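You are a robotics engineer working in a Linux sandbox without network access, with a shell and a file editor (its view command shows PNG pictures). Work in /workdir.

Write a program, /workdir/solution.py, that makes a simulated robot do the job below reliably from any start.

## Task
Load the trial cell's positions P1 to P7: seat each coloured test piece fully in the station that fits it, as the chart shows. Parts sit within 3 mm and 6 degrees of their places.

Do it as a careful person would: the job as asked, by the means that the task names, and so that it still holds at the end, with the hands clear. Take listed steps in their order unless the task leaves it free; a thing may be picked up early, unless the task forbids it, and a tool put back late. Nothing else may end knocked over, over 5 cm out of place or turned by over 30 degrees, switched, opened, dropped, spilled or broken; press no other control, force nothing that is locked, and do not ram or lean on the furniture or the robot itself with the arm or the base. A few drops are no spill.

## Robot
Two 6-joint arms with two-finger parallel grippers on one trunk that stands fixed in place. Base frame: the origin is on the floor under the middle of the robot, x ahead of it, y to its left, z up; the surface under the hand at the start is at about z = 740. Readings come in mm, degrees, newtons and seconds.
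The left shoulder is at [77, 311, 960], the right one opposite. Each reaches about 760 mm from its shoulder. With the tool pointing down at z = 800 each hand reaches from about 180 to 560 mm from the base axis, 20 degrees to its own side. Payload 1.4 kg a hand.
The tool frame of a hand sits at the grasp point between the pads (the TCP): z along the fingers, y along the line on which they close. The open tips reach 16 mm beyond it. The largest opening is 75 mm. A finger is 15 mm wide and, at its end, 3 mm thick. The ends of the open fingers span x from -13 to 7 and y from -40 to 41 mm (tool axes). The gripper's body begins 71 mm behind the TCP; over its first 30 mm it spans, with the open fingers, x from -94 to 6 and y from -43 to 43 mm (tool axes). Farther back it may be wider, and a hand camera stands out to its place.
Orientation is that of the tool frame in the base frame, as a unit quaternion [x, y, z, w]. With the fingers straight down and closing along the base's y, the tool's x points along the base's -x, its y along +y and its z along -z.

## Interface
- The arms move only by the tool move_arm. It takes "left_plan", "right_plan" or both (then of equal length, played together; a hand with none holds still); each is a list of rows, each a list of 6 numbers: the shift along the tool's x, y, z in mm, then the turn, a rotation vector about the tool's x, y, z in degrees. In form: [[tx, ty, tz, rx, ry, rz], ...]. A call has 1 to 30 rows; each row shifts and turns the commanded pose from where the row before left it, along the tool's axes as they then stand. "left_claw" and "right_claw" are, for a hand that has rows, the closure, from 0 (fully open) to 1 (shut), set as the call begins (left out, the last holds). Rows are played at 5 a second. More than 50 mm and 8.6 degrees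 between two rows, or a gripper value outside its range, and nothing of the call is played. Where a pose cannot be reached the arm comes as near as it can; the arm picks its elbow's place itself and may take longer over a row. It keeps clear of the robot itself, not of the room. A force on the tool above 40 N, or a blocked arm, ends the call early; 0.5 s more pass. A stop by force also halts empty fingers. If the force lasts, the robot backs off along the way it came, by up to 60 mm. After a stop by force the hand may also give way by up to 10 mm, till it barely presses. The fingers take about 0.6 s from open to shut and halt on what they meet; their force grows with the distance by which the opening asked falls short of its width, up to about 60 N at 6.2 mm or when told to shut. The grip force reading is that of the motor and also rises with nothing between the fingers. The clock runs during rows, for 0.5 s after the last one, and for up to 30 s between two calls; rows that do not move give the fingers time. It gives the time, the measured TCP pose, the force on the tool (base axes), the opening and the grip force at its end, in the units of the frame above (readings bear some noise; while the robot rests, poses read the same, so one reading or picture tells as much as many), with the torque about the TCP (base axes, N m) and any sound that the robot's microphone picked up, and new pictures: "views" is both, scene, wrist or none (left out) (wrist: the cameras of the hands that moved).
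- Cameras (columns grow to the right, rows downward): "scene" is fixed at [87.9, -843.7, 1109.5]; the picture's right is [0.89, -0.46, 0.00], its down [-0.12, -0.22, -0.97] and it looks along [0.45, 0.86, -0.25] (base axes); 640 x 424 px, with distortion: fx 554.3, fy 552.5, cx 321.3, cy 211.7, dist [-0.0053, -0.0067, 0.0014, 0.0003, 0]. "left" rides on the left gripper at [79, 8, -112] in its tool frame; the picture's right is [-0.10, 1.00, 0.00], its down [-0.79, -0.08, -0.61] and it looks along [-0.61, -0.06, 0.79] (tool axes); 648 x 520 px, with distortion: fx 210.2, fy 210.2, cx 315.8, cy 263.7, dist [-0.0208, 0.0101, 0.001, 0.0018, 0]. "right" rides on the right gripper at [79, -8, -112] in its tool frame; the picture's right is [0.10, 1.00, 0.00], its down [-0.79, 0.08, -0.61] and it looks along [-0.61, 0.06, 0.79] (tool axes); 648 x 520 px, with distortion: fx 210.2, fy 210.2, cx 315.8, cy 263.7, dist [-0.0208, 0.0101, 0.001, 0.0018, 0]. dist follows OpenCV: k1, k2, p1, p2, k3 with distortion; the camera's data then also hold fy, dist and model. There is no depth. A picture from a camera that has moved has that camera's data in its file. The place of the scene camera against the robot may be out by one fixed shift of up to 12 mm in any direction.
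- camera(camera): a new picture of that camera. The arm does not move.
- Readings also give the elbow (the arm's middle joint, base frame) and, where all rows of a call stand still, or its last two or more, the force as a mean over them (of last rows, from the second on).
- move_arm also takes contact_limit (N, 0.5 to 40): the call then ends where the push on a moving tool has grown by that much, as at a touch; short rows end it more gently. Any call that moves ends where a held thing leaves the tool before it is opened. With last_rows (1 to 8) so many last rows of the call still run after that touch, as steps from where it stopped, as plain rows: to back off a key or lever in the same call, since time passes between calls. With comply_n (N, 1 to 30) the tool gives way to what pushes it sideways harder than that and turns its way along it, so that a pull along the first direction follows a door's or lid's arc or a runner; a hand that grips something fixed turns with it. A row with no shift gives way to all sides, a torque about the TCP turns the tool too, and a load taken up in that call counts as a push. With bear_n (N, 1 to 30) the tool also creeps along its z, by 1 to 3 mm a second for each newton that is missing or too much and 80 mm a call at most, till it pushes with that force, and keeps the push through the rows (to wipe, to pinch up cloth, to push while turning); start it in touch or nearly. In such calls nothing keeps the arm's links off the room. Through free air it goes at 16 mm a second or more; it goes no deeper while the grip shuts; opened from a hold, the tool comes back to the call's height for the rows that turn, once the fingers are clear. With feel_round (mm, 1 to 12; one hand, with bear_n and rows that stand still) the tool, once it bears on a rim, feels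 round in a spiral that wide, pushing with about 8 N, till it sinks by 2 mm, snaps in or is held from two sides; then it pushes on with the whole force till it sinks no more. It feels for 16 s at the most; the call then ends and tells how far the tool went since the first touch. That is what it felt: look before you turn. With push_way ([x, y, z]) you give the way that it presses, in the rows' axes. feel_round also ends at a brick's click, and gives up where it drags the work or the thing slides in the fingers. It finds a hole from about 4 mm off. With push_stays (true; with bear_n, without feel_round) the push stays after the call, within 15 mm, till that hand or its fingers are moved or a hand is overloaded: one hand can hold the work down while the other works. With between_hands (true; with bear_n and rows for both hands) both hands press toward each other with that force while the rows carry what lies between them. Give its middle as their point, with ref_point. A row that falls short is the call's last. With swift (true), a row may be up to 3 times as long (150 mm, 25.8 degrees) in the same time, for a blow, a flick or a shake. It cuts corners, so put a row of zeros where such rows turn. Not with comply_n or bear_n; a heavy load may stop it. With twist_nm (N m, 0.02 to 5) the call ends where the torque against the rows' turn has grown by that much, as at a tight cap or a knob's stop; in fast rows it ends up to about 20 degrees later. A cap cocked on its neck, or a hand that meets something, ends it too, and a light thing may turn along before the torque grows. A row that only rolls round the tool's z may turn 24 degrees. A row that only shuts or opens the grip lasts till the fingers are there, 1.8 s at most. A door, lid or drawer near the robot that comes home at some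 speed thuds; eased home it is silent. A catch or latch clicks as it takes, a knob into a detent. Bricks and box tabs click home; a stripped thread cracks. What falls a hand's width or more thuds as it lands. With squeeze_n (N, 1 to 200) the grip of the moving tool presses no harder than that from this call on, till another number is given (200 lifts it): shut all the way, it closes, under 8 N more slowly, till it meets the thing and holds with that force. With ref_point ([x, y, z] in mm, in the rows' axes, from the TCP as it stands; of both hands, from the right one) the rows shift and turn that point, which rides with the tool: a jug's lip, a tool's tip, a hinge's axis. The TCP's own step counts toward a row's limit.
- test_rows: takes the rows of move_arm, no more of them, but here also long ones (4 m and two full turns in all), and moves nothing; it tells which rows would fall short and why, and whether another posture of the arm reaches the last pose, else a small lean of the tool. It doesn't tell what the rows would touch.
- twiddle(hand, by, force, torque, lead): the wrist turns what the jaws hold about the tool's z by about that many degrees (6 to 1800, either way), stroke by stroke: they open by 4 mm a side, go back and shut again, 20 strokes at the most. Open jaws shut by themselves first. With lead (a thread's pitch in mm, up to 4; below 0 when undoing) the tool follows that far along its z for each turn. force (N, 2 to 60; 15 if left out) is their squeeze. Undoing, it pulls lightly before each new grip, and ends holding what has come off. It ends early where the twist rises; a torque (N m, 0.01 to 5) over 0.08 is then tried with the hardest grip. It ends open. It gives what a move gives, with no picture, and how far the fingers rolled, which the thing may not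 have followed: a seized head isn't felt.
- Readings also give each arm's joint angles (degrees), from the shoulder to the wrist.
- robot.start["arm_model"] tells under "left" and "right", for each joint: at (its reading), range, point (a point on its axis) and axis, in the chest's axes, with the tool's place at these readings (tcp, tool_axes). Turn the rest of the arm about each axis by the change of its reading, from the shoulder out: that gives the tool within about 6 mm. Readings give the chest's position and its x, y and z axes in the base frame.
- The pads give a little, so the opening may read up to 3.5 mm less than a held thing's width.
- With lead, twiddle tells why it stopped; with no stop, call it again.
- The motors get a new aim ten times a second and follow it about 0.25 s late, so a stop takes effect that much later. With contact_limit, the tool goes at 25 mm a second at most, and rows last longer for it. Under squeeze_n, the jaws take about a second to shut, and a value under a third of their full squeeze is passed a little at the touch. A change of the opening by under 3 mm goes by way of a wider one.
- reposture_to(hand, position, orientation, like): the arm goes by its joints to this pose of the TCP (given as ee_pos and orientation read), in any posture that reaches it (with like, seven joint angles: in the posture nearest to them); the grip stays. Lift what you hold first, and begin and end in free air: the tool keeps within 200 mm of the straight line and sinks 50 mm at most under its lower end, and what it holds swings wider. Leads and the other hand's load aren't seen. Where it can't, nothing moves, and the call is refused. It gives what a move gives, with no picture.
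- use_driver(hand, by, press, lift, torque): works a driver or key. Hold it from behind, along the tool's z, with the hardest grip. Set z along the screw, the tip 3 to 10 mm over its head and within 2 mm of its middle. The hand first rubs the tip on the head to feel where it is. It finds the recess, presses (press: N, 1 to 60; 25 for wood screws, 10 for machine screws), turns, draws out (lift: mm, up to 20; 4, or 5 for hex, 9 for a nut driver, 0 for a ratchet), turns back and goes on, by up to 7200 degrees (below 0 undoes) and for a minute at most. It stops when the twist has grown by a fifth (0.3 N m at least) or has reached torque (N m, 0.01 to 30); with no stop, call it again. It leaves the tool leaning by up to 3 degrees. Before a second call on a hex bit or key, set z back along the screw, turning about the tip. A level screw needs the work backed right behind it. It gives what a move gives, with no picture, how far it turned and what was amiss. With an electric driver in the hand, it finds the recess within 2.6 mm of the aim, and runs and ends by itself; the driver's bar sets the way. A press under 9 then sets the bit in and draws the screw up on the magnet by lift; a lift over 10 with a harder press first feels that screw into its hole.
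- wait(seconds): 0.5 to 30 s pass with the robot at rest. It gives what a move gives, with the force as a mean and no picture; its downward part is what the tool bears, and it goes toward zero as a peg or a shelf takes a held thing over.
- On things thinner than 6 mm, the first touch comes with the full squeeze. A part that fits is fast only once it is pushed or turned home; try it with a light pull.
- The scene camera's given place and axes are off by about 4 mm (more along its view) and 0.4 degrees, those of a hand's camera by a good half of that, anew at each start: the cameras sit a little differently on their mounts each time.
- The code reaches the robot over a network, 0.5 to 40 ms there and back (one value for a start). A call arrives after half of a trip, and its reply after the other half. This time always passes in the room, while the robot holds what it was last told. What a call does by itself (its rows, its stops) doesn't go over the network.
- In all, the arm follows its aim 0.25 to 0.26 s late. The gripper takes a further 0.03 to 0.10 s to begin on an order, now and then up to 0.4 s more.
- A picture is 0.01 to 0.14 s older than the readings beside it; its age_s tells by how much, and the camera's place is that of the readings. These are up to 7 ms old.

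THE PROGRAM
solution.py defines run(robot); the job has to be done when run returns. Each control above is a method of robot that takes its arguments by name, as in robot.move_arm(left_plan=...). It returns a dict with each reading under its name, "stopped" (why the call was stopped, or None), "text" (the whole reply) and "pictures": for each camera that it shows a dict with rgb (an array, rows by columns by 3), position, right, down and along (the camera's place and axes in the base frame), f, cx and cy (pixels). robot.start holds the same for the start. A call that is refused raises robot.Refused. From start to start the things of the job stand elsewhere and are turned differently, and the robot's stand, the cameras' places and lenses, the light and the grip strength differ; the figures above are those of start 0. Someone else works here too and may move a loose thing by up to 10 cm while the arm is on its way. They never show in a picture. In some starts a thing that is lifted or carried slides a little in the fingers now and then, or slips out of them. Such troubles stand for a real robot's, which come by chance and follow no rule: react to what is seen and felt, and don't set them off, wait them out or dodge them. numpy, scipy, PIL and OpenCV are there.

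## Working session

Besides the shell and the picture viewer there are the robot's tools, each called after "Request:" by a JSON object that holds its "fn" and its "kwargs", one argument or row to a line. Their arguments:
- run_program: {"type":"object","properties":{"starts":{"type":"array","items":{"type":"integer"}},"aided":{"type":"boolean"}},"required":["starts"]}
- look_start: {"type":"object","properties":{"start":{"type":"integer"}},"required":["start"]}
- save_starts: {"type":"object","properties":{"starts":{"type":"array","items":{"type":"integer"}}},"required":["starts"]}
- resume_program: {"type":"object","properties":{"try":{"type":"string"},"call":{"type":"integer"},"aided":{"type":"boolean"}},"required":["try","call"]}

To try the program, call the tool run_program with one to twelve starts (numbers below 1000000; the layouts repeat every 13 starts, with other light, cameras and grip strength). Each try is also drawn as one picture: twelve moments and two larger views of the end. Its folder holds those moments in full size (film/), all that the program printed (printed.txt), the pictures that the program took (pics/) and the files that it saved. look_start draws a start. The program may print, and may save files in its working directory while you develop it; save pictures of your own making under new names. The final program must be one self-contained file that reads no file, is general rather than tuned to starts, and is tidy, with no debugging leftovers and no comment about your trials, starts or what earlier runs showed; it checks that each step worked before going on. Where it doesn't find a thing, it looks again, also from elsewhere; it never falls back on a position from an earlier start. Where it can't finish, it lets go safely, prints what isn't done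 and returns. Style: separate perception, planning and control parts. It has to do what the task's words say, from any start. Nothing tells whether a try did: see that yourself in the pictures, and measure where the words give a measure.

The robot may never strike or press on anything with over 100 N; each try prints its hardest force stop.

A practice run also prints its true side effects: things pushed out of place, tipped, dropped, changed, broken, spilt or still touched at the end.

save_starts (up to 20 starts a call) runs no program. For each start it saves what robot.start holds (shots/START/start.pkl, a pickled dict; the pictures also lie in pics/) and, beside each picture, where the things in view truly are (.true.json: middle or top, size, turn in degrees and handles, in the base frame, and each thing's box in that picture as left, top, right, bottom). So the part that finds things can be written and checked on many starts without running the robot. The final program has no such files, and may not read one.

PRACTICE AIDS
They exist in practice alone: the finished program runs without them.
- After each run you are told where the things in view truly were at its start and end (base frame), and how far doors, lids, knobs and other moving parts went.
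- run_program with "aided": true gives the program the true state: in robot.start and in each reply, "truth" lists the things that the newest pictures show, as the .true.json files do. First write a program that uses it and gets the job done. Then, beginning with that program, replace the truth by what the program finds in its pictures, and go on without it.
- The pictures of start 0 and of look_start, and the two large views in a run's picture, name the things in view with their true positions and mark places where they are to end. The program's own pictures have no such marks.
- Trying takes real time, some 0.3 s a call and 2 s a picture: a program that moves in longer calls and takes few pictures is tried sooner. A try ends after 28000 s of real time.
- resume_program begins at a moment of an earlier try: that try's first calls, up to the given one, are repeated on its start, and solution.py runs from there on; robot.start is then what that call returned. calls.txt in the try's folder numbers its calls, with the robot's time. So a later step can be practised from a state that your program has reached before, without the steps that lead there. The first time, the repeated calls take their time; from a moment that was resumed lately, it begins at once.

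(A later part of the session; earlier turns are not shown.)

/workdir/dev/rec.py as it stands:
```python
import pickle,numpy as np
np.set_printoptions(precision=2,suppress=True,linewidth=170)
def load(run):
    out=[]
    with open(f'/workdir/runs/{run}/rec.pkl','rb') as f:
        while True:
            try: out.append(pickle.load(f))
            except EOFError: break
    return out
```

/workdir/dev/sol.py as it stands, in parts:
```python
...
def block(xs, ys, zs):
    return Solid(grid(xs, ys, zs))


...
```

```bash
cd /workdir && python3 - <<'E'
import cv2,numpy as np,glob
fs=sorted(glob.glob('runs/028_start68/dbg/0[2-6]*block.jpg'))
sel=[f for f in fs if any(k in f for k in('v31_','v32_','v33_','v35_','v36_','v39_','v40_','v42_','v49_','v50_','v67_','v68_'))]
ims=[cv2.resize(cv2.imread(f),None,fx=1.3,fy=1.3,interpolation=cv2.INTER_CUBIC) for f in sel][:12]
cv2.imwrite('v/g.png',np.vstack([np.hstack(ims[k:k+4]) for k in range(0,12,4)]))
E
grep -h "w38+12\|w37+12" runs/02[1-8]*/log.txt | wc -l; for r in 021 022 023 027 028; do python3 dev/sm.py $r | grep -E "w(3[5-9]|46|44\+12|30\+12)\+?" | cut -c1-230; done
```

```text
3
 720 key r l35 w46 c8.9 
 822 key r l35 w46 c9.6 
 915 key r l35 w46 c8.9 
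 200 block r l55 w38 c14.4 RELAY hp G37.4 [slid 2 -0 3 0 -0 0]u L-0 -0
 493 plug l l35 w30+12 c13.0 hp G29.2 uuu L-1 9 1 in(0.6 0.7 0.6)  Spl.82(0.7)
 573 plug l l56 w30+12 c21.1 RELAY hpp G28.7 uu L3 4
 450 key l l60 w46+12 c24.0 RELAY h
 414 key l l60 w44+12 c23.4 RELAY h
 192 block l l60 w38+12 c7.5 hp G37.1 uu L-1 16 16 in(-0.5 0.6 16.5) uu L-0 16 16 in(0.2 -0.2 17.1) uu L-2 4 0 in(-1.3 1.3 0.7)  Sbl.87(1.1)
 533 key r l65 w46+12 c16.9 hp G45.2 uu L-0 14 14 in(-0.4 -0.4 13.5) uuu L0 14 14 in(-0.8 -0.1 14.0) uuu L1 14 14 in(-0.9 -0.0 14.0) uu L2 15 15 in(-2.5 1.5 15.6) uu L-0 2 1 1 in(-0.2 0.3 0.8)  Ske.87(1.2)
 412 key l l60 w46+12 c23.9 RELAY hp G44.9 uu L1 -0
 188 block l l60 w38+12 c7.5 
 215 block l l60 w38+12 c9.1 hp G37.3 uu L0 17 17 in(0.1 0.4 16.8) uuu L0 17 17 in(0.0 0.3 16.9) uu L-1 16 16 in(-1.0 1.3 15.7) uu L1 19 19 in(3.1 -4.6 18.7) uu L-0 17 17 in(-0.3 0.3 17.1) uuuuuuu L-0 17 17 in(0.3 0.3 16.8) u L1 1
 845 key r l65 w46+12 c16.4 hp G44.9 uuu L-1 2 1 in(0.0 -0.6 0.8)  Ske.89(1.3)
```

View /workdir/v/g.png

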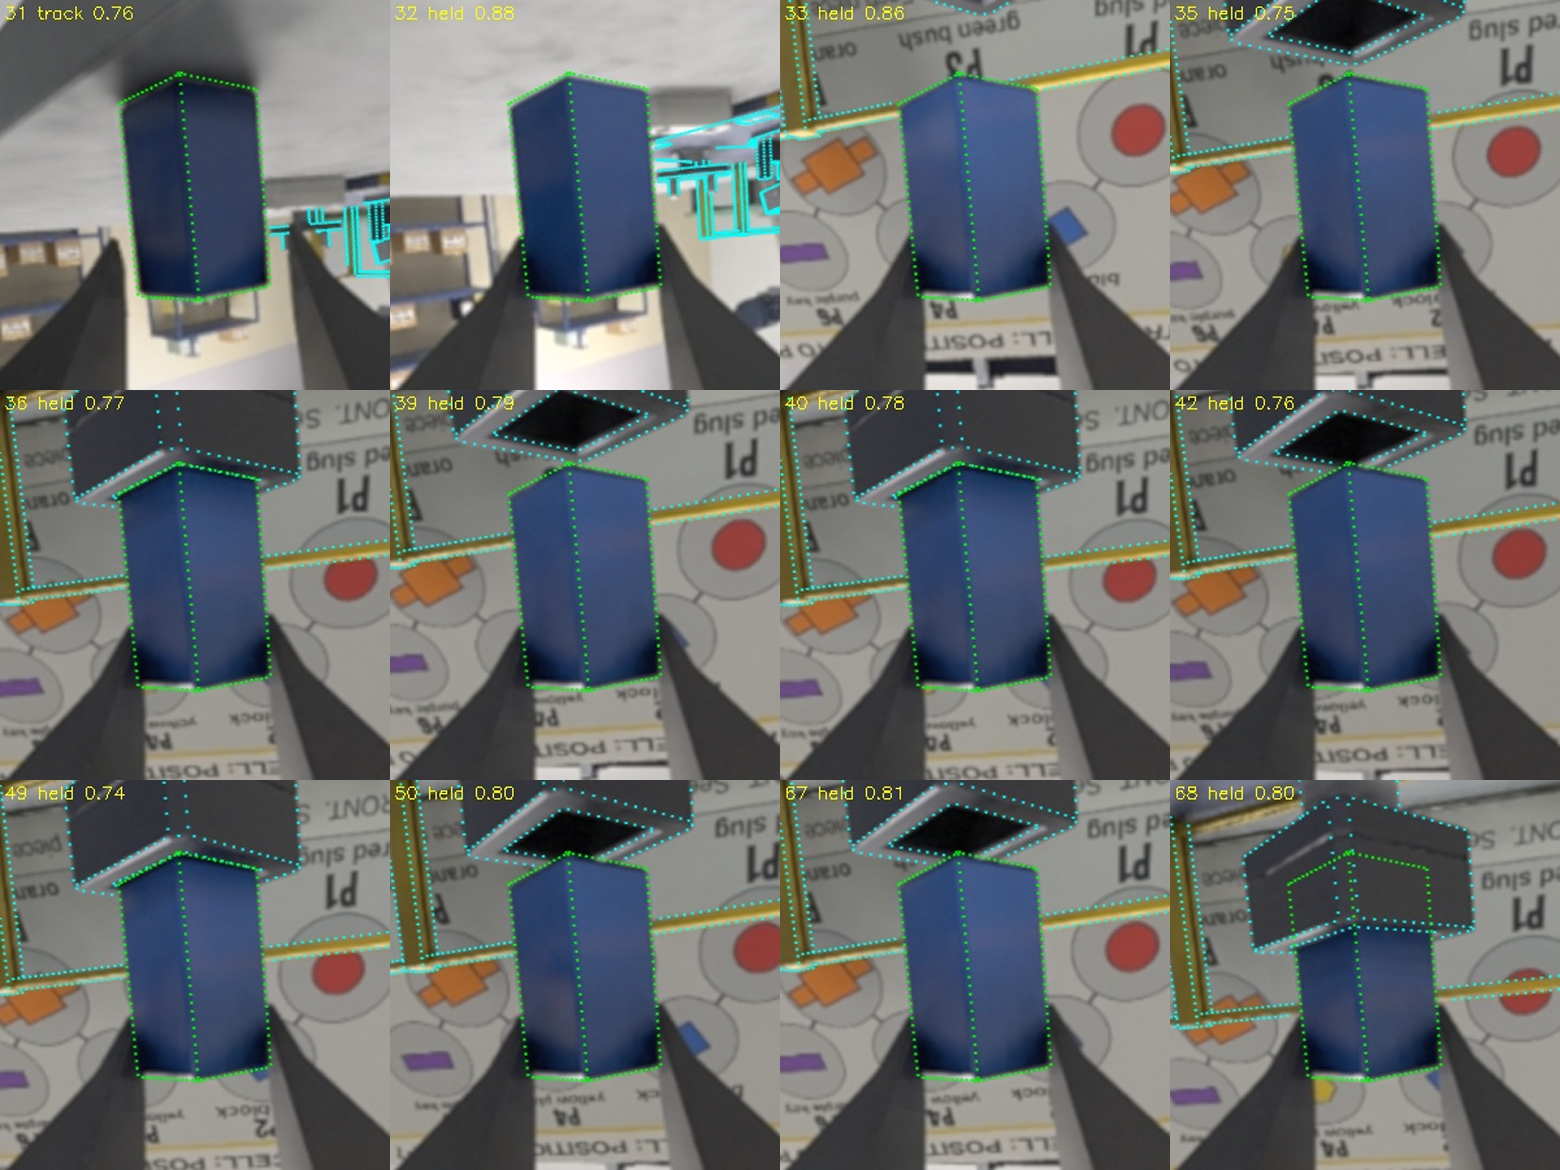

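Request:
{"fn": "run_program", "kwargs": {
  "starts": [76,77,78,79,80,81,82,83,84,85,86,87]
}}

```text
start 76: the program ran to its end; ended at 651 s after 366 calls; force stops 0; side effects: none; picture: runs/029_start76/film.png
truly, at the start (base frame, mm): round slug middle [483.0, 390.0, 767.0], turned 81.0 degrees; square block middle [541.0, -323.0, 767.0], turned 163.0 degrees; hollow bush middle [329.0, -305.0, 762.0], turned -84.0 degrees; hexagon plug middle [326.0, 297.0, 768.0], turned -62.0 degrees; short shaft middle [403.0, 300.0, 755.0], turned -12.0 degrees; flat key middle [348.0, 150.0, 764.0], turned -8.0 degrees; two-hole link middle [356.0, 73.0, 751.0], turned 97.0 degrees
truly, at the end (base frame, mm): round slug middle [512.0, 265.0, 787.0], turned 66.0 degrees; square block middle [609.0, 210.0, 837.0], turned -60.0 degrees; hollow bush middle [512.0, 155.0, 798.0], turned -36.0 degrees; hexagon plug middle [594.0, 100.0, 851.0], turned 90.0 degrees; short shaft middle [512.0, 45.0, 787.0], turned -70.0 degrees; flat key middle [608.0, -1.0, 823.0], turned 90.0 degrees; two-hole link middle [512.0, -65.0, 791.0], turned 50.0 degrees
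the left arm was stopped: stopped in row 6 (left hand): the held thing left the tool; the commanded pose is now the measured one
All seven pieces are seated.

start 77: the program ran to its end; ended at 657 s after 385 calls; force stops 0; side effects: none; picture: runs/029_start77/film.png
truly, at the start (base frame, mm): round slug middle [504.0, 293.0, 767.0], turned 116.0 degrees; square block middle [566.0, -324.0, 767.0], turned 49.0 degrees; hollow bush middle [532.0, -417.0, 762.0], turned 34.0 degrees; hexagon plug middle [349.0, 140.0, 768.0], turned 175.0 degrees; short shaft middle [306.0, 379.0, 755.0], turned 69.0 degrees; flat key middle [412.0, 308.0, 764.0], turned 45.0 degrees; two-hole link middle [449.0, -213.0, 751.0], turned 86.0 degrees
truly, at the end (base frame, mm): round slug middle [512.0, 215.0, 787.0], turned 131.0 degrees; square block middle [608.0, 160.0, 837.0], turned 31.0 degrees; hollow bush middle [512.0, 105.0, 798.0], turned 93.0 degrees; hexagon plug middle [594.0, 50.0, 851.0], turned 148.0 degrees; short shaft middle [512.0, -5.0, 787.0], turned -70.0 degrees; flat key middle [608.0, -51.0, 823.0], turned 90.0 degrees; two-hole link middle [512.0, -115.0, 791.0], turned 50.0 degrees
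the left arm was stopped: stopped in row 9 (left hand): the held thing left the tool; the commanded pose is now the measured one
All seven pieces are seated.

start 78: the program ran to its end; ended at 713 s after 403 calls; force stops 0; side effects: none; picture: runs/029_start78/film.png
truly, at the start (base frame, mm): round slug middle [585.0, 316.0, 767.0], turned -40.0 degrees; square block middle [574.0, -347.0, 767.0], turned -90.0 degrees; hollow bush middle [561.0, -435.0, 762.0], turned 65.0 degrees; hexagon plug middle [382.0, 240.0, 768.0], turned -179.0 degrees; short shaft middle [471.0, 339.0, 755.0], turned 146.0 degrees; flat key middle [709.0, 290.0, 764.0], turned -170.0 degrees; two-hole link middle [435.0, -307.0, 751.0], turned -2.0 degrees
truly, at the end (base frame, mm): round slug middle [562.0, 165.0, 787.0], turned -49.0 degrees; square block middle [658.0, 109.0, 837.0], turned -60.0 degrees; hollow bush middle [562.0, 55.0, 798.0], turned 109.0 degrees; hexagon plug middle [644.0, 0.0, 851.0], turned 148.0 degrees; short shaft middle [562.0, -56.0, 787.0], turned 110.0 degrees; flat key middle [658.0, -101.0, 823.0], turned 90.0 degrees; two-hole link middle [562.0, -165.0, 791.0], turned 50.0 degrees
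the right arm was stopped: stopped in row 27 (right hand): the held thing left the tool; the commanded pose is now the measured one
the left arm was stopped: stopped in row 23 (left hand): the held thing left the tool; the commanded pose is now the measured one
All seven pieces are seated.

start 79: the program ran to its end; ended at 814 s after 490 calls; force stops 0; side effects: none; picture: runs/029_start79/film.png
truly, at the start (base frame, mm): round slug middle [557.0, 193.0, 767.0], turned 4.0 degrees; square block middle [725.0, -440.0, 767.0], turned 15.0 degrees; hollow bush middle [423.0, -309.0, 762.0], turned 12.0 degrees; hexagon plug middle [452.0, 394.0, 768.0], turned 165.0 degrees; short shaft middle [476.0, 228.0, 755.0], turned -179.0 degrees; flat key middle [777.0, 229.0, 764.0], turned -72.0 degrees; two-hole link middle [488.0, -116.0, 751.0], turned -76.0 degrees
truly, at the end (base frame, mm): round slug middle [612.0, 115.0, 787.0], turned 1.0 degrees; square block middle [708.0, 60.0, 837.0], turned 30.0 degrees; hollow bush middle [612.0, 5.0, 798.0], turned 43.0 degrees; hexagon plug middle [694.0, -50.0, 851.0], turned 148.0 degrees; short shaft middle [612.0, -106.0, 787.0], turned 110.0 degrees; flat key middle [708.0, -151.0, 823.0], turned -90.0 degrees; two-hole link middle [612.0, -215.0, 791.0], turned -130.0 degrees
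the jaws did not close on the purple key
the purple key is no longer where it was
the purple key is no longer where it was
the purple key is no longer where it was
the purple key is no longer where it was
the purple key is no longer where it was
the purple key is no longer where it was
All seven pieces are seated.

start 80: the program ran to its end; ended at 678 s after 373 calls; force stops 0; side effects: none; picture: runs/029_start80/film.png
truly, at the start (base frame, mm): round slug middle [425.0, 162.0, 767.0], turned 18.0 degrees; square block middle [376.0, -229.0, 767.0], turned 96.0 degrees; hollow bush middle [337.0, -498.0, 762.0], turned 68.0 degrees; hexagon plug middle [491.0, 307.0, 768.0], turned -176.0 degrees; short shaft middle [574.0, 280.0, 755.0], turned 149.0 degrees; flat key middle [591.0, 170.0, 764.0], turned 132.0 degrees; two-hole link middle [582.0, -540.0, 751.0], turned -107.0 degrees
truly, at the end (base frame, mm): round slug middle [511.0, 65.0, 787.0], turned 1.0 degrees; square block middle [608.0, 10.0, 837.0], turned 120.0 degrees; hollow bush middle [512.0, -45.0, 798.0], turned 122.0 degrees; hexagon plug middle [594.0, -100.0, 851.0], turned 148.0 degrees; short shaft middle [512.0, -156.0, 787.0], turned 110.0 degrees; flat key middle [608.0, -201.0, 823.0], turned -90.0 degrees; two-hole link middle [512.0, -265.0, 791.0], turned -130.0 degrees
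All seven pieces are seated.

start 81: the program ran to its end; ended at 759 s after 446 calls; force stops 0; side effects: none; picture: runs/029_start81/film.png
truly, at the start (base frame, mm): round slug middle [471.0, 85.0, 767.0], turned 90.0 degrees; square block middle [583.0, -366.0, 767.0], turned 158.0 degrees; hollow bush middle [473.0, -193.0, 762.0], turned 55.0 degrees; hexagon plug middle [517.0, 137.0, 768.0], turned 90.0 degrees; short shaft middle [514.0, 262.0, 755.0], turned -141.0 degrees; flat key middle [413.0, 391.0, 764.0], turned -155.0 degrees; two-hole link middle [495.0, -22.0, 751.0], turned -155.0 degrees
truly, at the end (base frame, mm): round slug middle [612.0, 215.0, 787.0], turned 102.0 degrees; square block middle [708.0, 160.0, 837.0], turned -61.0 degrees; hollow bush middle [612.0, 105.0, 798.0], turned 85.0 degrees; hexagon plug middle [694.0, 50.0, 851.0], turned 91.0 degrees; short shaft middle [612.0, -6.0, 787.0], turned 110.0 degrees; flat key middle [708.0, -51.0, 823.0], turned 90.0 degrees; two-hole link middle [612.0, -115.0, 791.0], turned -130.0 degrees
All seven pieces are seated.

start 82: the program ran to its end; ended at 522 s after 278 calls; force stops 0; side effects: none; picture: runs/029_start82/film.png
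truly, at the start (base frame, mm): round slug middle [341.0, -171.0, 767.0], turned 58.0 degrees; square block middle [101.0, -693.0, 767.0], turned -85.0 degrees; hollow bush middle [230.0, -740.0, 762.0], turned -95.0 degrees; hexagon plug middle [655.0, -257.0, 768.0], turned 131.0 degrees; short shaft middle [606.0, -72.0, 755.0], turned -110.0 degrees; flat key middle [558.0, -146.0, 764.0], turned -81.0 degrees; two-hole link middle [104.0, -496.0, 751.0], turned 83.0 degrees
truly, at the end (base frame, mm): round slug middle [443.0, -351.0, 787.0], turned 27.0 degrees; square block middle [472.0, -458.0, 837.0], turned -15.0 degrees; hollow bush middle [366.0, -429.0, 798.0], turned 117.0 degrees; hexagon plug middle [385.0, -526.0, 851.0], turned 103.0 degrees; short shaft middle [287.0, -507.0, 787.0], turned 65.0 degrees; flat key middle [323.0, -607.0, 823.0], turned -135.0 degrees; two-hole link middle [210.0, -585.0, 791.0], turned 5.0 degrees; position chart middle [541.0, -716.0, 873.0], turned -142.0 degrees
All seven pieces are seated.

start 83: the program ran to its end; ended at 629 s after 349 calls; force stops 0; side effects: none; picture: runs/029_start83/film.png
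truly, at the start (base frame, mm): round slug middle [652.0, 311.0, 767.0], turned -98.0 degrees; square block middle [520.0, -314.0, 767.0], turned -32.0 degrees; hollow bush middle [426.0, -277.0, 762.0], turned -148.0 degrees; hexagon plug middle [481.0, 404.0, 768.0], turned 7.0 degrees; short shaft middle [458.0, 327.0, 755.0], turned 96.0 degrees; flat key middle [547.0, 436.0, 764.0], turned 105.0 degrees; two-hole link middle [507.0, -455.0, 751.0], turned -72.0 degrees
truly, at the end (base frame, mm): round slug middle [513.0, 165.0, 787.0], turned -115.0 degrees; square block middle [608.0, 110.0, 837.0], turned -60.0 degrees; hollow bush middle [512.0, 55.0, 798.0], turned -102.0 degrees; hexagon plug middle [594.0, 0.0, 851.0], turned 148.0 degrees; short shaft middle [512.0, -56.0, 787.0], turned -70.0 degrees; flat key middle [608.0, -101.0, 823.0], turned 89.0 degrees; two-hole link middle [512.0, -165.0, 791.0], turned 50.0 degrees
the left arm was stopped: stopped in row 18 (left hand): the held thing left the tool; the commanded pose is now the measured one
All seven pieces are seated.

start 84: the program ran to its end; ended at 840 s after 483 calls; force stops 0; side effects: none; picture: runs/029_start84/film.png
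truly, at the start (base frame, mm): round slug middle [555.0, 353.0, 767.0], turned 170.0 degrees; square block middle [740.0, -330.0, 767.0], turned -135.0 degrees; hollow bush middle [357.0, -285.0, 762.0], turned -137.0 degrees; hexagon plug middle [529.0, 247.0, 768.0], turned -148.0 degrees; short shaft middle [378.0, 115.0, 755.0], turned -68.0 degrees; flat key middle [608.0, 397.0, 764.0], turned -77.0 degrees; two-hole link middle [581.0, -278.0, 751.0], turned 18.0 degrees
truly, at the end (base frame, mm): round slug middle [561.0, 165.0, 787.0], turned 150.0 degrees; square block middle [658.0, 110.0, 837.0], turned -149.0 degrees; hollow bush middle [562.0, 55.0, 798.0], turned -121.0 degrees; hexagon plug middle [644.0, 0.0, 851.0], turned 90.0 degrees; short shaft middle [562.0, -56.0, 787.0], turned -70.0 degrees; flat key middle [658.0, -101.0, 823.0], turned 90.0 degrees; two-hole link middle [562.0, -165.0, 791.0], turned 50.0 degrees
the left arm was stopped: stopped in row 9 (left hand): the held thing left the tool; the commanded pose is now the measured one
All seven pieces are seated.

start 85: the program ran to its end; ended at 1007 s after 602 calls; force stops 0; side effects: none; picture: runs/029_start85/film.png
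truly, at the start (base frame, mm): round slug middle [486.0, 353.0, 767.0], turned -164.0 degrees; square block middle [511.0, -392.0, 767.0], turned -53.0 degrees; hollow bush middle [665.0, -399.0, 762.0], turned 66.0 degrees; hexagon plug middle [532.0, 205.0, 768.0], turned -66.0 degrees; short shaft middle [397.0, 275.0, 755.0], turned 128.0 degrees; flat key middle [651.0, 186.0, 764.0], turned -93.0 degrees; two-hole link middle [399.0, -211.0, 751.0], turned -152.0 degrees
truly, at the end (base frame, mm): round slug middle [512.0, 65.0, 787.0], turned 169.0 degrees; square block middle [608.0, 10.0, 837.0], turned -150.0 degrees; hollow bush middle [512.0, -45.0, 798.0], turned 106.0 degrees; hexagon plug middle [594.0, -100.0, 851.0], turned -90.0 degrees; short shaft middle [512.0, -155.0, 787.0], turned 109.0 degrees; flat key middle [608.0, -201.0, 823.0], turned 90.0 degrees; two-hole link middle [512.0, -265.0, 791.0], turned -130.0 degrees
the right arm was stopped: stopped in row 10 (right hand): the held thing left the tool; the commanded pose is now the measured one
the right hand has lost its piece
All seven pieces are seated.

start 86: the program ran to its end; ended at 672 s after 407 calls; force stops 0; side effects: none; picture: runs/029_start86/film.png
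truly, at the start (base frame, mm): round slug middle [547.0, 204.0, 767.0], turned -27.0 degrees; square block middle [704.0, -349.0, 767.0], turned -56.0 degrees; hollow bush middle [508.0, -494.0, 762.0], turned 100.0 degrees; hexagon plug middle [411.0, 187.0, 768.0], turned 19.0 degrees; short shaft middle [476.0, 348.0, 755.0], turned 157.0 degrees; flat key middle [579.0, 320.0, 764.0], turned -23.0 degrees; two-hole link middle [399.0, -282.0, 751.0], turned -138.0 degrees
truly, at the end (base frame, mm): round slug middle [561.0, 115.0, 787.0], turned -25.0 degrees; square block middle [658.0, 60.0, 837.0], turned -60.0 degrees; hollow bush middle [562.0, 5.0, 798.0], turned 160.0 degrees; hexagon plug middle [644.0, -50.0, 851.0], turned 32.0 degrees; short shaft middle [562.0, -106.0, 787.0], turned 110.0 degrees; flat key middle [658.0, -151.0, 823.0], turned -90.0 degrees; two-hole link middle [561.0, -215.0, 791.0], turned -130.0 degrees
All seven pieces are seated.

start 87: the program ran to its end; ended at 671 s after 392 calls; force stops 0; side effects: none; picture: runs/029_start87/film.png
truly, at the start (base frame, mm): round slug middle [459.0, 203.0, 767.0], turned -150.0 degrees; square block middle [547.0, -393.0, 767.0], turned 150.0 degrees; hollow bush middle [457.0, -376.0, 762.0], turned 74.0 degrees; hexagon plug middle [610.0, 205.0, 768.0], turned -119.0 degrees; short shaft middle [409.0, -13.0, 755.0], turned 93.0 degrees; flat key middle [450.0, 270.0, 764.0], turned 157.0 degrees; two-hole link middle [624.0, -506.0, 751.0], turned -179.0 degrees
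truly, at the end (base frame, mm): round slug middle [512.0, 115.0, 787.0], turned -105.0 degrees; square block middle [608.0, 60.0, 837.0], turned -150.0 degrees; hollow bush middle [512.0, 5.0, 798.0], turned 116.0 degrees; hexagon plug middle [594.0, -50.0, 851.0], turned -89.0 degrees; short shaft middle [512.0, -106.0, 787.0], turned 110.0 degrees; flat key middle [608.0, -151.0, 823.0], turned 90.0 degrees; two-hole link middle [512.0, -215.0, 791.0], turned -130.0 degrees
All seven pieces are seated.
```

```bash
cd /workdir && python3 dev/sm.py 029 | cut -c1-250 | grep -v "STOP\|^ *$" | grep -B1 -A3 "!!\|==" | grep -v "^--" | head -150
```

```text
== 029_start76
  73 slug l l10 w34+24 c0.0 hp G32.7 uu L-1 8 0 in(-0.6 0.4 0.4)  Ssl.89(-0.4)
 115 block r l10 w28+24 c5.1 RELAY hp G27.2 u L1 1
 177 block l l35 w28+24 c1.0 hp G27.4 uu L-3 4 1 1 in(-0.1 0.1 0.9)  Sbl.94(1.5)
 311 plug l l10 w26+24 c0.0 hp G25.5 [slid 6 -0 13 1 1 -0]
   !!331.0 MISHAP the left arm was stopped: stopped in row 6 (left hand): the held thing left the tool; the commanded pose is now the measured one
      S-
 345 plug l l35 w30+12 c13.3 hp G28.8 uu L-1 7 0 in(0.2 -0.0 0.3)  Spl.80(0.5)
 414 shaft l l20 w30+24 c4.2 hp G29.7 [slid 1 0 2 0 -3 0]u L-0 12 1 1 in(-1.1 -0.2 0.8)  Ssh.93(-0.1 r1 0.3])
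All seven pieces are seated.
== 029_start77
  66 slug l l10 w34+24 c0.0 hp G32.5 
   !!84.9 MISHAP the left arm was stopped: stopped in row 9 (left hand): the held thing left the tool; the commanded pose is now the measured one
      S- S- S- S-
   !!114.1 NOTE located red slug 0.88 [  1.9 253.5  14.7] [-0.  0.  1.] 3
 114 slug l l14 w34+24 c0.1 hp G33.0 uu L0 12 3 1 1 in(-0.6 0.1 0.8)  Ssl.92(0.2)
 181 block r l65 w28+24 c5.2 hp G27.4 uu L-0 17 17 in(0.1 -0.0 16.7) u L-1 16 16 in(-0.5 0.0 16.2) uu L0 4 1 1 in(-0.6 -0.3 0.8)  Sbl.98(0.6)
 297 bush r l40 w34+24 c0.9 hp G33.0 uu L-1 16 0 in(-0.8 -0.7 -0.0)  Sbu.89(-0.6)
All seven pieces are seated.
== 029_start78
  71 slug l l20 w34+24 c0.2 hp G33.0 uuu L0 9 0 in(-0.4 0.0 0.5)  Ssl.92(-0.3)
 129 block r l65 w28+24 c3.8 hp G27.2 [slid 3 0 1 -0 0 0]uuu L-1 1 1 in(-0.3 -0.3 1.4)  Sbl.97(0.6)
 197 bush r l40 w34+24 c0.9 hp G33.2 uu L-1 16 1 in(-1.1 -0.6 0.1)  Sbu.89(-0.5)
 428 key r l50 w44+24 c2.9 hp G43.2 
   !!470.9 MISHAP the right arm was stopped: stopped in row 27 (right hand): the held thing left the tool; the commanded pose is now the measured one
      S- S- S- S-
   !!500.3 NOTE located purple key 0.80 [-59.5 -22.6  21.8] [ 1.  0. -0.] 3
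 500 key l l54 w16+24 c11.0 RELAY hhp G15.4 
   !!546.5 MISHAP the left arm was stopped: stopped in row 23 (left hand): the held thing left the tool; the commanded pose is now the measured one
      S-
 564 key r l20 w44+24 c9.4 hp G43.3 uu L-1 2 1 1 in(-0.5 0.3 1.0)  Ske.96(1.1)
 620 link r l15 w24+24 c3.8 hp G23.1 [slid 0 0 3 -0 -2 0]uuu L-1 5 1 in(-0.3 0.5 0.7)  Sli.96(-0.3) Ssl.90(0.2) Sbl.92(1.3) Sbu.76(-0.4) Spl.79(0.1) Ssh.91(-0.4 r1 0.3]) Ske.96(0.3) Sli.83(0.5)
All seven pieces are seated.
== 029_start79
  71 slug l l30 w34+24 c0.4 hp G32.3 [slid 1 -0 2 -0 0 0]uu L-1 7 1 1 in(-0.7 0.0 0.9)  Ssl.91(0.4)
 119 block r l65 w28+24 c10.1 hp G27.7 
   !!175.0 NOTE astray [ 0.2 -0.1 -2.9  2.3  0.4  0.6]
     uu L-4 0 in(-0.9 -0.0 0.9)  Sbl.97(0.8)
 199 bush r l40 w34+24 c0.9 h~p G32.9 uu L-0 19 4 -0 in(-0.2 0.0 -0.1)  Sbu.92(-0.2)
 276 plug l l45 w26+24 c1.8 h~p G25.4 uuu L0 7 0 in(0.4 0.5 0.8)  Spl.77(0.2)
 401 key l l60 w44+12 c24.0 RELAY hp G15.3 
   !!419.2 MISHAP the jaws did not close on the purple key
      S-
 430 key l l65 w16+24 c18.0 RELAY 
 437 key l l60 w16+24 c16.9 RELAY 
 441 key l l65 w16+24 c14.9 RELAY h
   !!456.1 MISHAP the purple key is no longer where it was
      S-
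 467 key l l65 w16+24 c17.4 RELAY h
   !!480.8 MISHAP the purple key is no longer where it was
      S-
 491 key l l65 w16+24 c18.6 RELAY h
   !!501.9 MISHAP the purple key is no longer where it was
      S-
 513 key l l65 w16+24 c18.3 RELAY h
   !!527.9 MISHAP the purple key is no longer where it was
      S-
 539 key l l65 w16+24 c16.7 RELAY h
   !!556.2 MISHAP the purple key is no longer where it was
      S-
 566 key l l65 w16+24 c18.4 RELAY 
 572 key l l60 w16+24 c17.0 RELAY 
 577 key l l65 w16+24 c15.1 RELAY h
   !!586.1 MISHAP the purple key is no longer where it was
      S-
 597 key l l65 w16+24 c18.6 RELAY hp G15.0 [slid 1 1 -6 0 -0 0]u L1 1
 665 key r l55 w44+24 c2.8 hp G43.7 uuu L1 13 0 in(-0.2 -0.6 1.2)  Ske.86(1.1)
All seven pieces are seated.
== 029_start80
  75 slug l l15 w34+24 c0.0 hp G33.1 uu L-2 6 0? in(-0.6 0.3 0.0)  Ssl.92(-0.8)
 122 block r l45 w28+24 c1.3 hp G27.4 uu L0 5 2 2 in(-0.9 -0.0 1.7)  Sbl.98(1.4)
 190 bush r l20 w34+24 c0.1 hp G33.0 ?u L-0 20 7 0 in(-0.9 -0.5 0.2)  Sbu.91(-1.1)
 519 key r l30 w44+24 c2.3 hp G43.1 [slid -0 0 3 0 -1 -0][slid 4 -0 5 -0 -4 -0]uuu L-2 2 2 in(-0.5 -0.1 1.3) 
   !!589.7 NOTE astray [ 0.2 -0.8  2.1 -1.6 -0.4 -0.1]
      Ske.97(0.8)
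 590 link r l30 w64+11 c13.0 ~h~p G63.2 uuu L-0 8 1 0 in(-0.2 0.9 0.4)  Sli.92(0.1) Ssl.91(-0.0) Sbl.92(1.3) Sbu.73(-0.2) Spl.90(0.1) Ssh.96(0.2 r1 0.1]) Ske.88(-0.8) Sli.89(-0.2)
All seven pieces are seated.
== 029_start81
~
  74 slug l l30 w34+24 c0.4 hp G33.1 uu L0 10 1 1 in(-0.7 0.1 1.0)  Ssl.94(0.5)
 125 block r l20 w28+24 c11.7 RELAY hp G27.2 u L2 1
 409 shaft l l55 w30+24 c11.2 hp G29.3 u
   !!454.5 NOTE creep [ 0.1  0.5 -1.   0.8  0.4  0. ]
     u
   !!457.3 NOTE creep [-0.1  0.5 -1.   0.5 -0.8 -0. ]
     u L1 16 3 -0 in(1.1 -0.1 0.3)  Ssh.96(0.5 r3 0.4])
 474 key l l10 w16+24 c20.7 RELAY hp G15.5 u L0 0
 527 key r l65 w46+12 c16.9 ~~hp G45.1 uu L0 13 13 in(-0.3 -0.6 13.4) uuu L1 13 14 in(-0.6 -0.4 13.7) uu L1 13 14 in(-0.1 -0.3 13.6) uu L2 15 16 in(-1.9 0.9 15.0) uu L0 4 1 1 in(-0.2 0.1 0.9)  Ske.82(1.4)
All seven pieces are seated.
== 029_start82
  61 slug r l10 w34+24 c0.0 hp G32.4 uu L-1 10 1 1 in(-0.2 -0.4 1.0)  Ssl.96(0.4)
 124 block r l10 w28+24 c0.0 hp G27.4 uu L0 8 2 2 in(-1.5 0.4 1.9)  Sbl.98(1.0)
 179 bush r l15 w34+24 c1.2 hp G33.1 u L-2 23 16 9 -0 in(-0.7 0.3 -0.5)  Sbu.93(-0.5)
All seven pieces are seated.
== 029_start83
  71 slug l l40 w34+24 c0.9 hp G32.6 uu L-1 8 1 1 in(0.3 0.0 1.0)  Ssl.93(0.9)
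 150 block r l55 w28+24 c2.7 hp G27.5 [slid 1 -0 2 0 -2 -0]uuu L0 5 2 2 in(-0.1 0.4 1.7)  Sbl.96(1.2)
 227 bush r l30 w34+24 c0.4 hp G33.2 uuu L0 21 5 0 in(-0.3 -0.3 0.2)  Sbu.89(-0.4)
 293 plug l l25 w26+24 c0.3 hp G25.5 
   !!322.2 MISHAP the left arm was stopped: stopped in row 18 (left hand): the held thing left the tool; the commanded pose is now the measured one
      S-
 331 plug l l35 w30+12 c13.8 hp G29.0 u L-2 6 -0 in(-0.0 0.4 0.1)  Spl.79(0.4)
 387 shaft l l35 w30+24 c5.9 ~~h~p G29.0 ~uu L-1 10 0 in(-1.0 -0.2 0.3)  Ssh.93(1.0 r2 0.3])
All seven pieces are seated.
== 029_start84
  75 slug l l20 w34+24 c0.1 hp G32.8 uu L0 9 1 0 in(0.3 0.3 0.3)  Ssl.88(-0.6)
 141 block r l65 w28+24 c14.1 hp G27.3 ~uuu L-6 1 0 in(-0.8 -0.3 1.0)  Sbl.99(0.6)
 224 bush r l40 w34+24 c1.0 h~p G33.0 uuu L-2 15 0 in(-1.2 -0.6 -0.0)  Sbu.92(-0.5)
 295 plug l l30 w26+24 c0.5 hp G25.5 
   !!321.5 MISHAP the left arm was stopped: stopped in row 9 (left hand): the held thing left the tool; the commanded pose is now the measured one
      S- S- S- S-
   !!347.4 NOTE located yellow plug 0.85 [ 18.9 244.6   0.5] [0.9 0.5 0. ] 3
 347 plug l l11 w56+14 c16.3 RELAY hp G55.7 ???u L2 2
 410 plug l l35 w30+12 c13.9 h~p G29.1 uu L-1 9 0 in(0.4 0.4 0.1)  Spl.82(0.4)
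 474 shaft l l45 w30+24 c6.0 h~p G28.9 uuuuuuu L-2 8 0 in(-0.0 0.4 0.2)  Ssh.95(0.6 r-6 -0.1]) Ssh.85(0.3 r-7 -0.2]) Ssh.93(0.7 r-7 0.5])
All seven pieces are seated.
== 029_start85
  78 slug l l15 w34+24 c0.0 hp G32.5 u L-0 8 0 in(-0.6 0.4 0.5)  Ssl.87(-0.3)
 139 block r l50 w28+24 c1.9 
 147 block r l50 w28+24 c2.0 hp G27.4 
   !!171.6 MISHAP the right arm was stopped: stopped in row 10 (right hand): the held thing left the tool; the commanded pose is now the measured one
      S-
   !!180.1 NOTE glimpses blue block [[49.0, -245.0]]
      S- S- S-
   !!196.5 NOTE located blue block 0.86 [  49.1 -246.     8.8] [ 0.1  1.  -0.3] 3
 196 block r l35 w28+24 c13.0 RELAY hp G27.5 ~u L3 4
 260 block r l50 w28+24 c1.7 hp G27.5 [slid 2 0 1 0 2 -0]uuu L2 19 19[slid 1 0 3 0 -2 0] in(7.8 0.6 16.9) uuu L-3 1 1 in(0.6 0.7 1.3)  Sbl.92(1.3)
 353 bush r l40 w34+24 c0.9 hp G33.0 uu L-2 18 9 0 in(-0.4 -0.4 0.0)  Sbu.92(-0.3)
 626 shaft r l17 w30+24 c3.1  Ssh.95(0.3 r14 0.4])hp G29.3 uu
   !!662.7 MISHAP the right hand has lost its piece
   !!662.7 NOTE anchor stopped stopped (right hand): the held thing left the tool; the commanded pose is now the measured one
      Ssh.94(0.2 r-15 0.9]) Ssh.95(0.2 r-15 0.9]) Ssh.93(-0.5 r-15 -0.7]) Ssh.95(0.8 r-14 0.4])
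   !!689.7 NOTE located orange shaft 0.83 [  0.7 -55.6  33.9] [ 0.   0.5 -0.9] 3
 690 shaft r l31 w30+24 c5.2  Ssh.95(0.2 r-16 1.1])hp G29.3 u L-2 10 4 1 1 in(-0.6 -0.1 1.1)  Ssh.96(-0.1 r2 0.7])
 746 key l l35 w44+24 c8.5 RELAY hp G43.4 [slid 3 -0 5 -0 0 0]uu L-1 -0
 812 key r l35 w44+24 c2.5 hp G43.4 uu L1 6 1 1 in(-0.5 -0.1 1.2)  Ske.91(1.3)
All seven pieces are seated.
== 029_start86
  80 slug l l20 w34+24 c0.1 hp G32.4 uu L0 6 0 in(-0.5 0.2 0.4)  Ssl.94(-0.0)
 125 block r l60 w28+24 c3.8 hp G27.5 uuuuuuuuuu L-0 7 0 in(0.1 0.2 1.0)  Sbl.97(0.6)
 240 bush r l35 w34+24 c0.6 
 386 shaft l l45 w30+24 c6.4 hp G28.9 
   !!432.1 NOTE astray in settle [ 0.1 -1.3  2.4 -1.1  0.3  0.1]
     uu L-4 4 1 in(0.9 0.4 0.8)  Ssh.97(0.9 r1 0.1])
 450 key l l15 w16+24 c7.1 RELAY hp G15.4 [slid -3 -0 -1 0 -2 -0]u L1 1
 501 key r l50 w44+24 c2.9 hp G43.4 uuu L1 16 1 2 in(-0.6 -1.2 1.3)  Ske.86(0.9)
All seven pieces are seated.
== 029_start87
  78 slug l l10 w34+24 c0.1 hp G32.8 uu L-1 8 -0 in(0.0 0.1 -0.2)  Ssl.90(-0.1)
 150 block r l50 w28+24 c2.4 hp G27.2 uu L0 10 1 1 in(-1.1 -0.2 1.4)  Sbl.97(1.2)
```

```bash
cd /workdir && awk '/PLAN purple/{f=1} f{print} /GRIP purple key 4[2-4]/{if(f) exit}' runs/029_start79/log.txt | cut -c1-150 | head -130
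```

```text
 400.9 PLAN purple key left lean 60 w44+12 c24.0 [154.  279.6  30.4] -> [-190.   80.   12.]
 409.5 v57 l q0.64 n362 [-1.5 -1.1  1.1  0.  -0.2 -0.2] 
 409.5   spot purple key 0.83 [164.7 279.4  12.2  -0.3  -0.1 106.5]
 412.8 v58 l q0.74 n300 [ 0.2 -0.3  0.8 -0.  -0.3  0. ] 
 412.8   track purple key 0.71 [163.  279.8  12.6  -0.4   0.  108.4] 
 412.8   spot purple key 0.82 [163.  279.7  12.6  -0.1   0.1 108.4]
 412.8   pick purple key h31 [ 3.2 -0.9  0.2  0.2 -0.6 -1.2]
 417.9 v59 l q0.79 n200 [ 0.2 -0.8  0.5 -0.1 -0.3 -0.1] 
 417.9   track purple key 0.70 [164.2 279.4  11.8  -0.2   0.2 107.1] 
 417.9   pick purple key h0 [-0.2  0.4  1.8  0.  -0.7  0.9]
 419.2 GRIP purple key 15.3 want 44.43258800929714 at [12.6 -0.5 16.5]
 419.2 MISHAP the jaws did not close on the purple key
 430.3 v60 l q0.80 n814 [-1.1  0.   0.  -0.1 -0.  -0. ] 
 430.3   STATION purple key q0.00 g1.9 [ 0.  0.  0.  0. -0. -0.] 
 430.3 PLAN purple key left lean 65 w16+24 c18.0 [166.8 278.4  36.3] -> [-190.   80.   12.]
 436.7 v61 l q0.72 n310 [-0.3 -1.2  0.5 -0.1  0.1 -0.2] 
 436.7   spot purple key 0.71 [ 177.7  276.8   14.3 -117.3   18.9  117.6]
 436.7 PLAN purple key left lean 60 w16+24 c16.9 [151.  285.5  19.6] -> [-190.   80.   12.]
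 441.0 v62 l q0.74 n372 [ 0.1 -0.8  0.2 -0.1 -0.  -0.1] 
 441.0   spot purple key 0.76 [174.4 277.9  13.    0.1   0.2 162.3]
 441.0 PLAN purple key left lean 65 w16+24 c14.9 [161.6 282.   37.1] -> [-190.   80.   12.]
 445.6 v63 l q0.71 n317 [ 0.8 -1.1  0.3 -0.1 -0.1 -0.1] 
 445.6   spot purple key 0.75 [175.  277.5  13.1   0.1   0.1 162.3]
 447.8 v64 l q0.71 n317 [ 0.6 -0.8 -0.  -0.1 -0.1 -0.1] 
 447.8   track purple key 0.91 [177.8 276.7  13.1   0.2   0.1 163.8] 
 447.8   pick purple key h24 [-1.8  0.2  1.1  0.   0.  -1.7]
 456.1 v65 l q0.78 n243 [ 0.3 -0.4  0.5 -0.3 -0.4 -0. ] 
 456.1   track purple key 0.50 [175.1 277.5  13.1   0.2   0.1 163. ] 
 456.1 MISHAP the purple key is no longer where it was
 467.4 v66 l q0.71 n1100 [ 0.9 -0.   0.4 -0.  -0.  -0.1] 
 467.4   STATION purple key q0.00 g2.4 [ 0.  0.  0.  0. -0. -0.] 
 467.4 PLAN purple key left lean 65 w16+24 c17.4 [166.5 279.8  36.6] -> [-190.   80.   12.]
 473.3 v67 l q0.74 n301 [-0.6 -0.8  0.5 -0.1  0.1 -0.3] 
 473.3   spot purple key 0.74 [176.1 277.2  13.4   0.1   0.2 161.8]
 475.7 v68 l q0.75 n318 [ 0.1 -1.   0.2 -0.2 -0.3 -0.1] 
 475.7   track purple key 0.88 [177.9 276.2  13.5   0.1   0.1 163.4] 
 475.7   pick purple key h24 [-1.2  0.4  0.6 -0.   0.3 -1.4]
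 480.8 v69 l q0.79 n236 [-0.  -0.1  0.4 -0.2 -0.4 -0.1] 
 480.8   track purple key 0.38 [175.3 277.5  12.6   0.1   0.1 163.4] 
 480.8 MISHAP the purple key is no longer where it was
 491.0 v70 l q0.75 n1094 [-1.4  0.   0.4 -0.1 -0.2 -0.1] 
 491.0   STATION purple key q0.00 g2.2 [ 0.  0.  0.  0. -0. -0.] 
 491.0 PLAN purple key left lean 65 w16+24 c18.6 [167.5 279.1  36.3] -> [-190.   80.   12.]
 496.9 v71 l q0.75 n303 [ 0.1 -0.7  0.  -0.1  0.1 -0.1] 
 496.9   spot purple key 0.74 [179.2 276.1  13.    0.1   0.4 161.7]
 499.0 v72 l q0.72 n316 [-0.1 -0.7  0.4 -0.1 -0.1 -0. ] 
 499.0   track purple key 0.81 [177.9 276.4  13.1   0.1   0.3 162.4] 
 499.0   pick purple key h24 [ 1.3  0.   0.5 -0.2  0.1 -0.4]
 501.9 v73 l q0.77 n243 [ 0.  -0.4 -0.  -0.2 -0.4 -0. ] 
 501.9   track purple key 0.47 [175.  277.3  12.7   0.1   0.3 162. ] 
 501.9 MISHAP the purple key is no longer where it was
 512.7 v74 l q0.76 n776 [-0.3  0.1 -0.2 -0.1  0.   0. ] 
 512.7   STATION purple key q0.00 g1.9 [ 0.  0.  0.  0. -0. -0.] 
 512.7 PLAN purple key left lean 65 w16+24 c18.3 [166.8 278.4  36.4] -> [-190.   80.   12.]
 518.8 v75 l q0.75 n302 [-0.3 -0.6  0.1 -0.1  0.1 -0.2] 
 518.8   spot purple key 0.73 [175.1 277.9  13.    0.1   0.1 161.9]
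 522.0 v76 l q0.72 n317 [ 0.1 -0.7  0.3 -0.2 -0.2 -0.1] 
 522.0   track purple key 0.89 [177.8 276.6  13.2   0.2   0.1 163.5] 
 522.0   pick purple key h24 [-1.7  1.3  2.   0.3 -0.2 -0.9]
 527.9 v77 l q0.78 n234 [ 0.4 -0.3  0.1 -0.2 -0.3 -0. ] 
 527.9   track purple key 0.41 [175.3 277.5  12.7   0.1   0.1 163.4] 
 527.9 MISHAP the purple key is no longer where it was
 538.9 v78 l q0.71 n1104 [ 0.5 -0.1  0.7  0.1 -0.  -0.3] 
 538.9   STATION purple key q0.00 g2.4 [ 0.  0.  0.  0. -0. -0.] 
 538.9 PLAN purple key left lean 65 w16+24 c16.7 [165.7 280.6  37.3] -> [-190.   80.   12.]
 544.9 v79 l q0.71 n308 [-1.3 -0.4  0.6 -0.1 -0.2 -0.2] 
 544.9   spot purple key 0.74 [178.  276.1  12.5   0.    0.1 161.7]
 547.0 v80 l q0.73 n319 [-0.7 -0.4  0.5 -0.1 -0.3 -0.1] 
 547.0   track purple key 0.83 [177.5 276.1  13.3   0.1   0.1 161.5] 
 547.0   pick purple key h24 [ 0.9  0.7  1.3  0.1 -0.1  0.5]
 556.2 v81 l q0.77 n256 [ 0.4 -0.4  0.2 -0.2 -0.3 -0. ] 
 556.2   track purple key 0.44 [177.9 275.9  12.5   0.1   0.1 161.8] 
 556.2 MISHAP the purple key is no longer where it was
 566.5 v82 l q0.75 n1131 [-0.2 -0.1  0.4  0.  -0.1 -0.1] 
 566.5   STATION purple key q0.00 g2.2 [ 0.  0.  0.  0. -0. -0.] 
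 566.5 PLAN purple key left lean 65 w16+24 c18.4 [167.2 279.   36.4] -> [-190.   80.   12.]
 572.4 v83 l q0.77 n305 [-0.1 -0.5  0.  -0.1  0.1 -0.1] 
 572.4   spot purple key 0.72 [ 177.8  276.6   14.5 -117.2   19.   117.4]
 572.4 PLAN purple key left lean 60 w16+24 c17.0 [151.1 285.5  19.9] -> [-190.   80.   12.]
 576.7 v84 l q0.70 n395 [-0.   0.1 -0.1  0.  -0.  -0.1] 
 576.7   spot purple key 0.75 [174.5 277.7  12.8   0.1   0.1 161.9]
 576.7 PLAN purple key left lean 65 w16+24 c15.1 [161.7 281.9  36.9] -> [-190.   80.   12.]
 581.3 v85 l q0.70 n321 [ 0.6 -0.6 -0.3 -0.   0.  -0.1] 
 581.3   spot purple key 0.73 [175.1 277.8  13.4   0.    0.3 162.2]
 583.3 v86 l q0.74 n310 [ 0.7 -0.4 -0.  -0.2 -0.2 -0. ] 
 583.3   track purple key 0.73 [178.2 276.2  12.8  -0.    0.3 162.9] 
 583.3   pick purple key h24 [-4.   1.8 -2.7  0.2  0.5 -0.6]
 586.1 v87 l q0.65 n242 [-0.  -0.6 -0.6 -0.1 -0.3 -0.1] 
 586.1   track purple key 0.41 [175.7 276.3  12.8  -0.    0.3 162.3] 
 586.1 MISHAP the purple key is no longer where it was
 596.6 v88 l q0.77 n772 [ 0.3 -0.1 -0.1 -0.1  0.1  0. ] 
 596.6   STATION purple key q0.00 g1.9 [ 0.  0.  0.  0. -0. -0.] 
 596.6 PLAN purple key left lean 65 w16+24 c18.6 [167.  278.4  36.2] -> [-190.   80.   12.]
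 603.0 v89 l q0.77 n304 [-0.8 -0.2  0.6 -0.1  0.  -0.1] 
 603.0   spot purple key 0.71 [178.4 276.4  13.    0.2   0.3 162. ]
 605.2 v90 l q0.73 n307 [ 0.9 -0.1 -0.4 -0.  -0.3 -0. ] 
 605.2   track purple key 0.69 [175.9 276.1  13.6   0.2   0.3 160.6] 
 605.2   spot purple key 0.78 [180.1 273.8  11.9   0.    0.1 160.2]
 605.2   pick purple key h24 [-1.8  0.5 -2.2 -0.3  0.4  2. ]
 608.4 v91 l q0.78 n295 [-0.6 -0.4 -0.6 -0.   0.  -0.1] 
 608.4   track purple key 0.59 [179.9 274.6  11.9   0.    0.1 160. ] 
 608.4   pick purple key h0 [ 1.5 -0.5  1.8  0.3  0.2  0.4]
 609.6 GRIP purple key 15.0 want 16 at [18.3 -0.2 21.9]
 611.7 v92 l q0.74 n344 [-0.8 -0.7  0.2  0.  -0.1 -0.1] 
 611.7   held q0.69 chg [ 1.2  0.6 -6.5  0.1 -0.4  0.2] SLID [175.4 277.8  72.1] 
 633.0 v93 l q0.68 n1462 [-0.5  0.5 -0.2  0.4 -0.2 -0.3] 
 633.0   held q0.81 chg [-0.2  0.2  2.2  0.1  1.3 -0.1]  [-186.    79.    66.2] 
 639.1 v94 l q0.65 n1034 [-0.3  0.1 -0.6  0.4 -0.  -0.1] 
 639.1   held q0.66 chg [ 0.2  0.1 -0.   0.  -0.1  0.1]  [-186.    76.8   20.5] 
 639.1   line_up [ 0.6 -1.3  8.5  0.2  0.2  0. ] F [-0.3, 0.3, -0.9]
 641.4   lowered [ 0.7 -2.4  1.4  0.1  0.  -0.1] F [-2.1, 1.5, 4.3]
 644.1   pressed [ 0.8 -1.4  1.4 -0.  -0.2  0. ] F [0.3, -0.1, 1.2]
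 649.9 v95 l q0.69 n1568 [-0.   0.5  0.4  0.2 -0.3 -0.3] 
 649.9   spot purple key 0.54 [-158.5   23.3   12.5   -0.     0.   119.2]
 664.9 v96 r q0.76 n1108 [-0.9 -0.3 -1.2  0.1  0.  -0.1] 
 664.9 PLAN purple key right lean 55 w44+24 c2.8 [-188.7   70.5   30.9] -> None
 671.7 v97 r q0.70 n1478 [-0.2  1.5 -2.1  0.  -0.   0.3] 
 671.7   spot purple key 0.88 [-188.3   72.    11.7    0.    -0.   119.7]
 674.2 v98 r q0.68 n1325 [-0.8  1.3 -1.4 -0.1 -0.   0.3] 
 674.2   track purple key 0.69 [-188.9   71.9   12.3    0.1    0.1  118.9] 
 674.2   spot purple key 0.80 [-189.    71.8   12.4    0.1    0.1  118. ]
 674.2   pick purple key h30 [ 1.5  1.3  3.   0.3 -0.   2. ]
 680.5 v99 r q0.62 n1009 [-1.1  1.  -0.7 -0.2 -0.   0.2] 
 680.5   track purple key 0.99 [-188.7   72.4   11.8   -0.     0.1  119.7] 
 680.5   pick purple key h0 [-0.3 -1.1 -0.7 -0.5  0.7 -1.6]
 682.1 GRIP purple key 43.7 want 44 at [13.2  0.9 11.9]
```

```bash
cd /workdir && python3 - <<'E'
import cv2,numpy as np,glob
fs=sorted(glob.glob('runs/029_start79/dbg/*key.jpg'))
sel=[f for f in fs if any(k in f for k in('v57_','v59_','v61_','v63_','v64_','v65_','v69_','v73_','v87_','v90_t','v91_','v92_'))]
ims=[cv2.resize(cv2.imread(f),None,fx=1.3,fy=1.3,interpolation=cv2.INTER_CUBIC) for f in sel][:12]
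cv2.imwrite('v/g2.png',np.vstack([np.hstack(ims[k:k+4]) for k in range(0,12,4)]))
E
python3 dev/vw.py 029_start79 59 65
```

```text
(no output)
```

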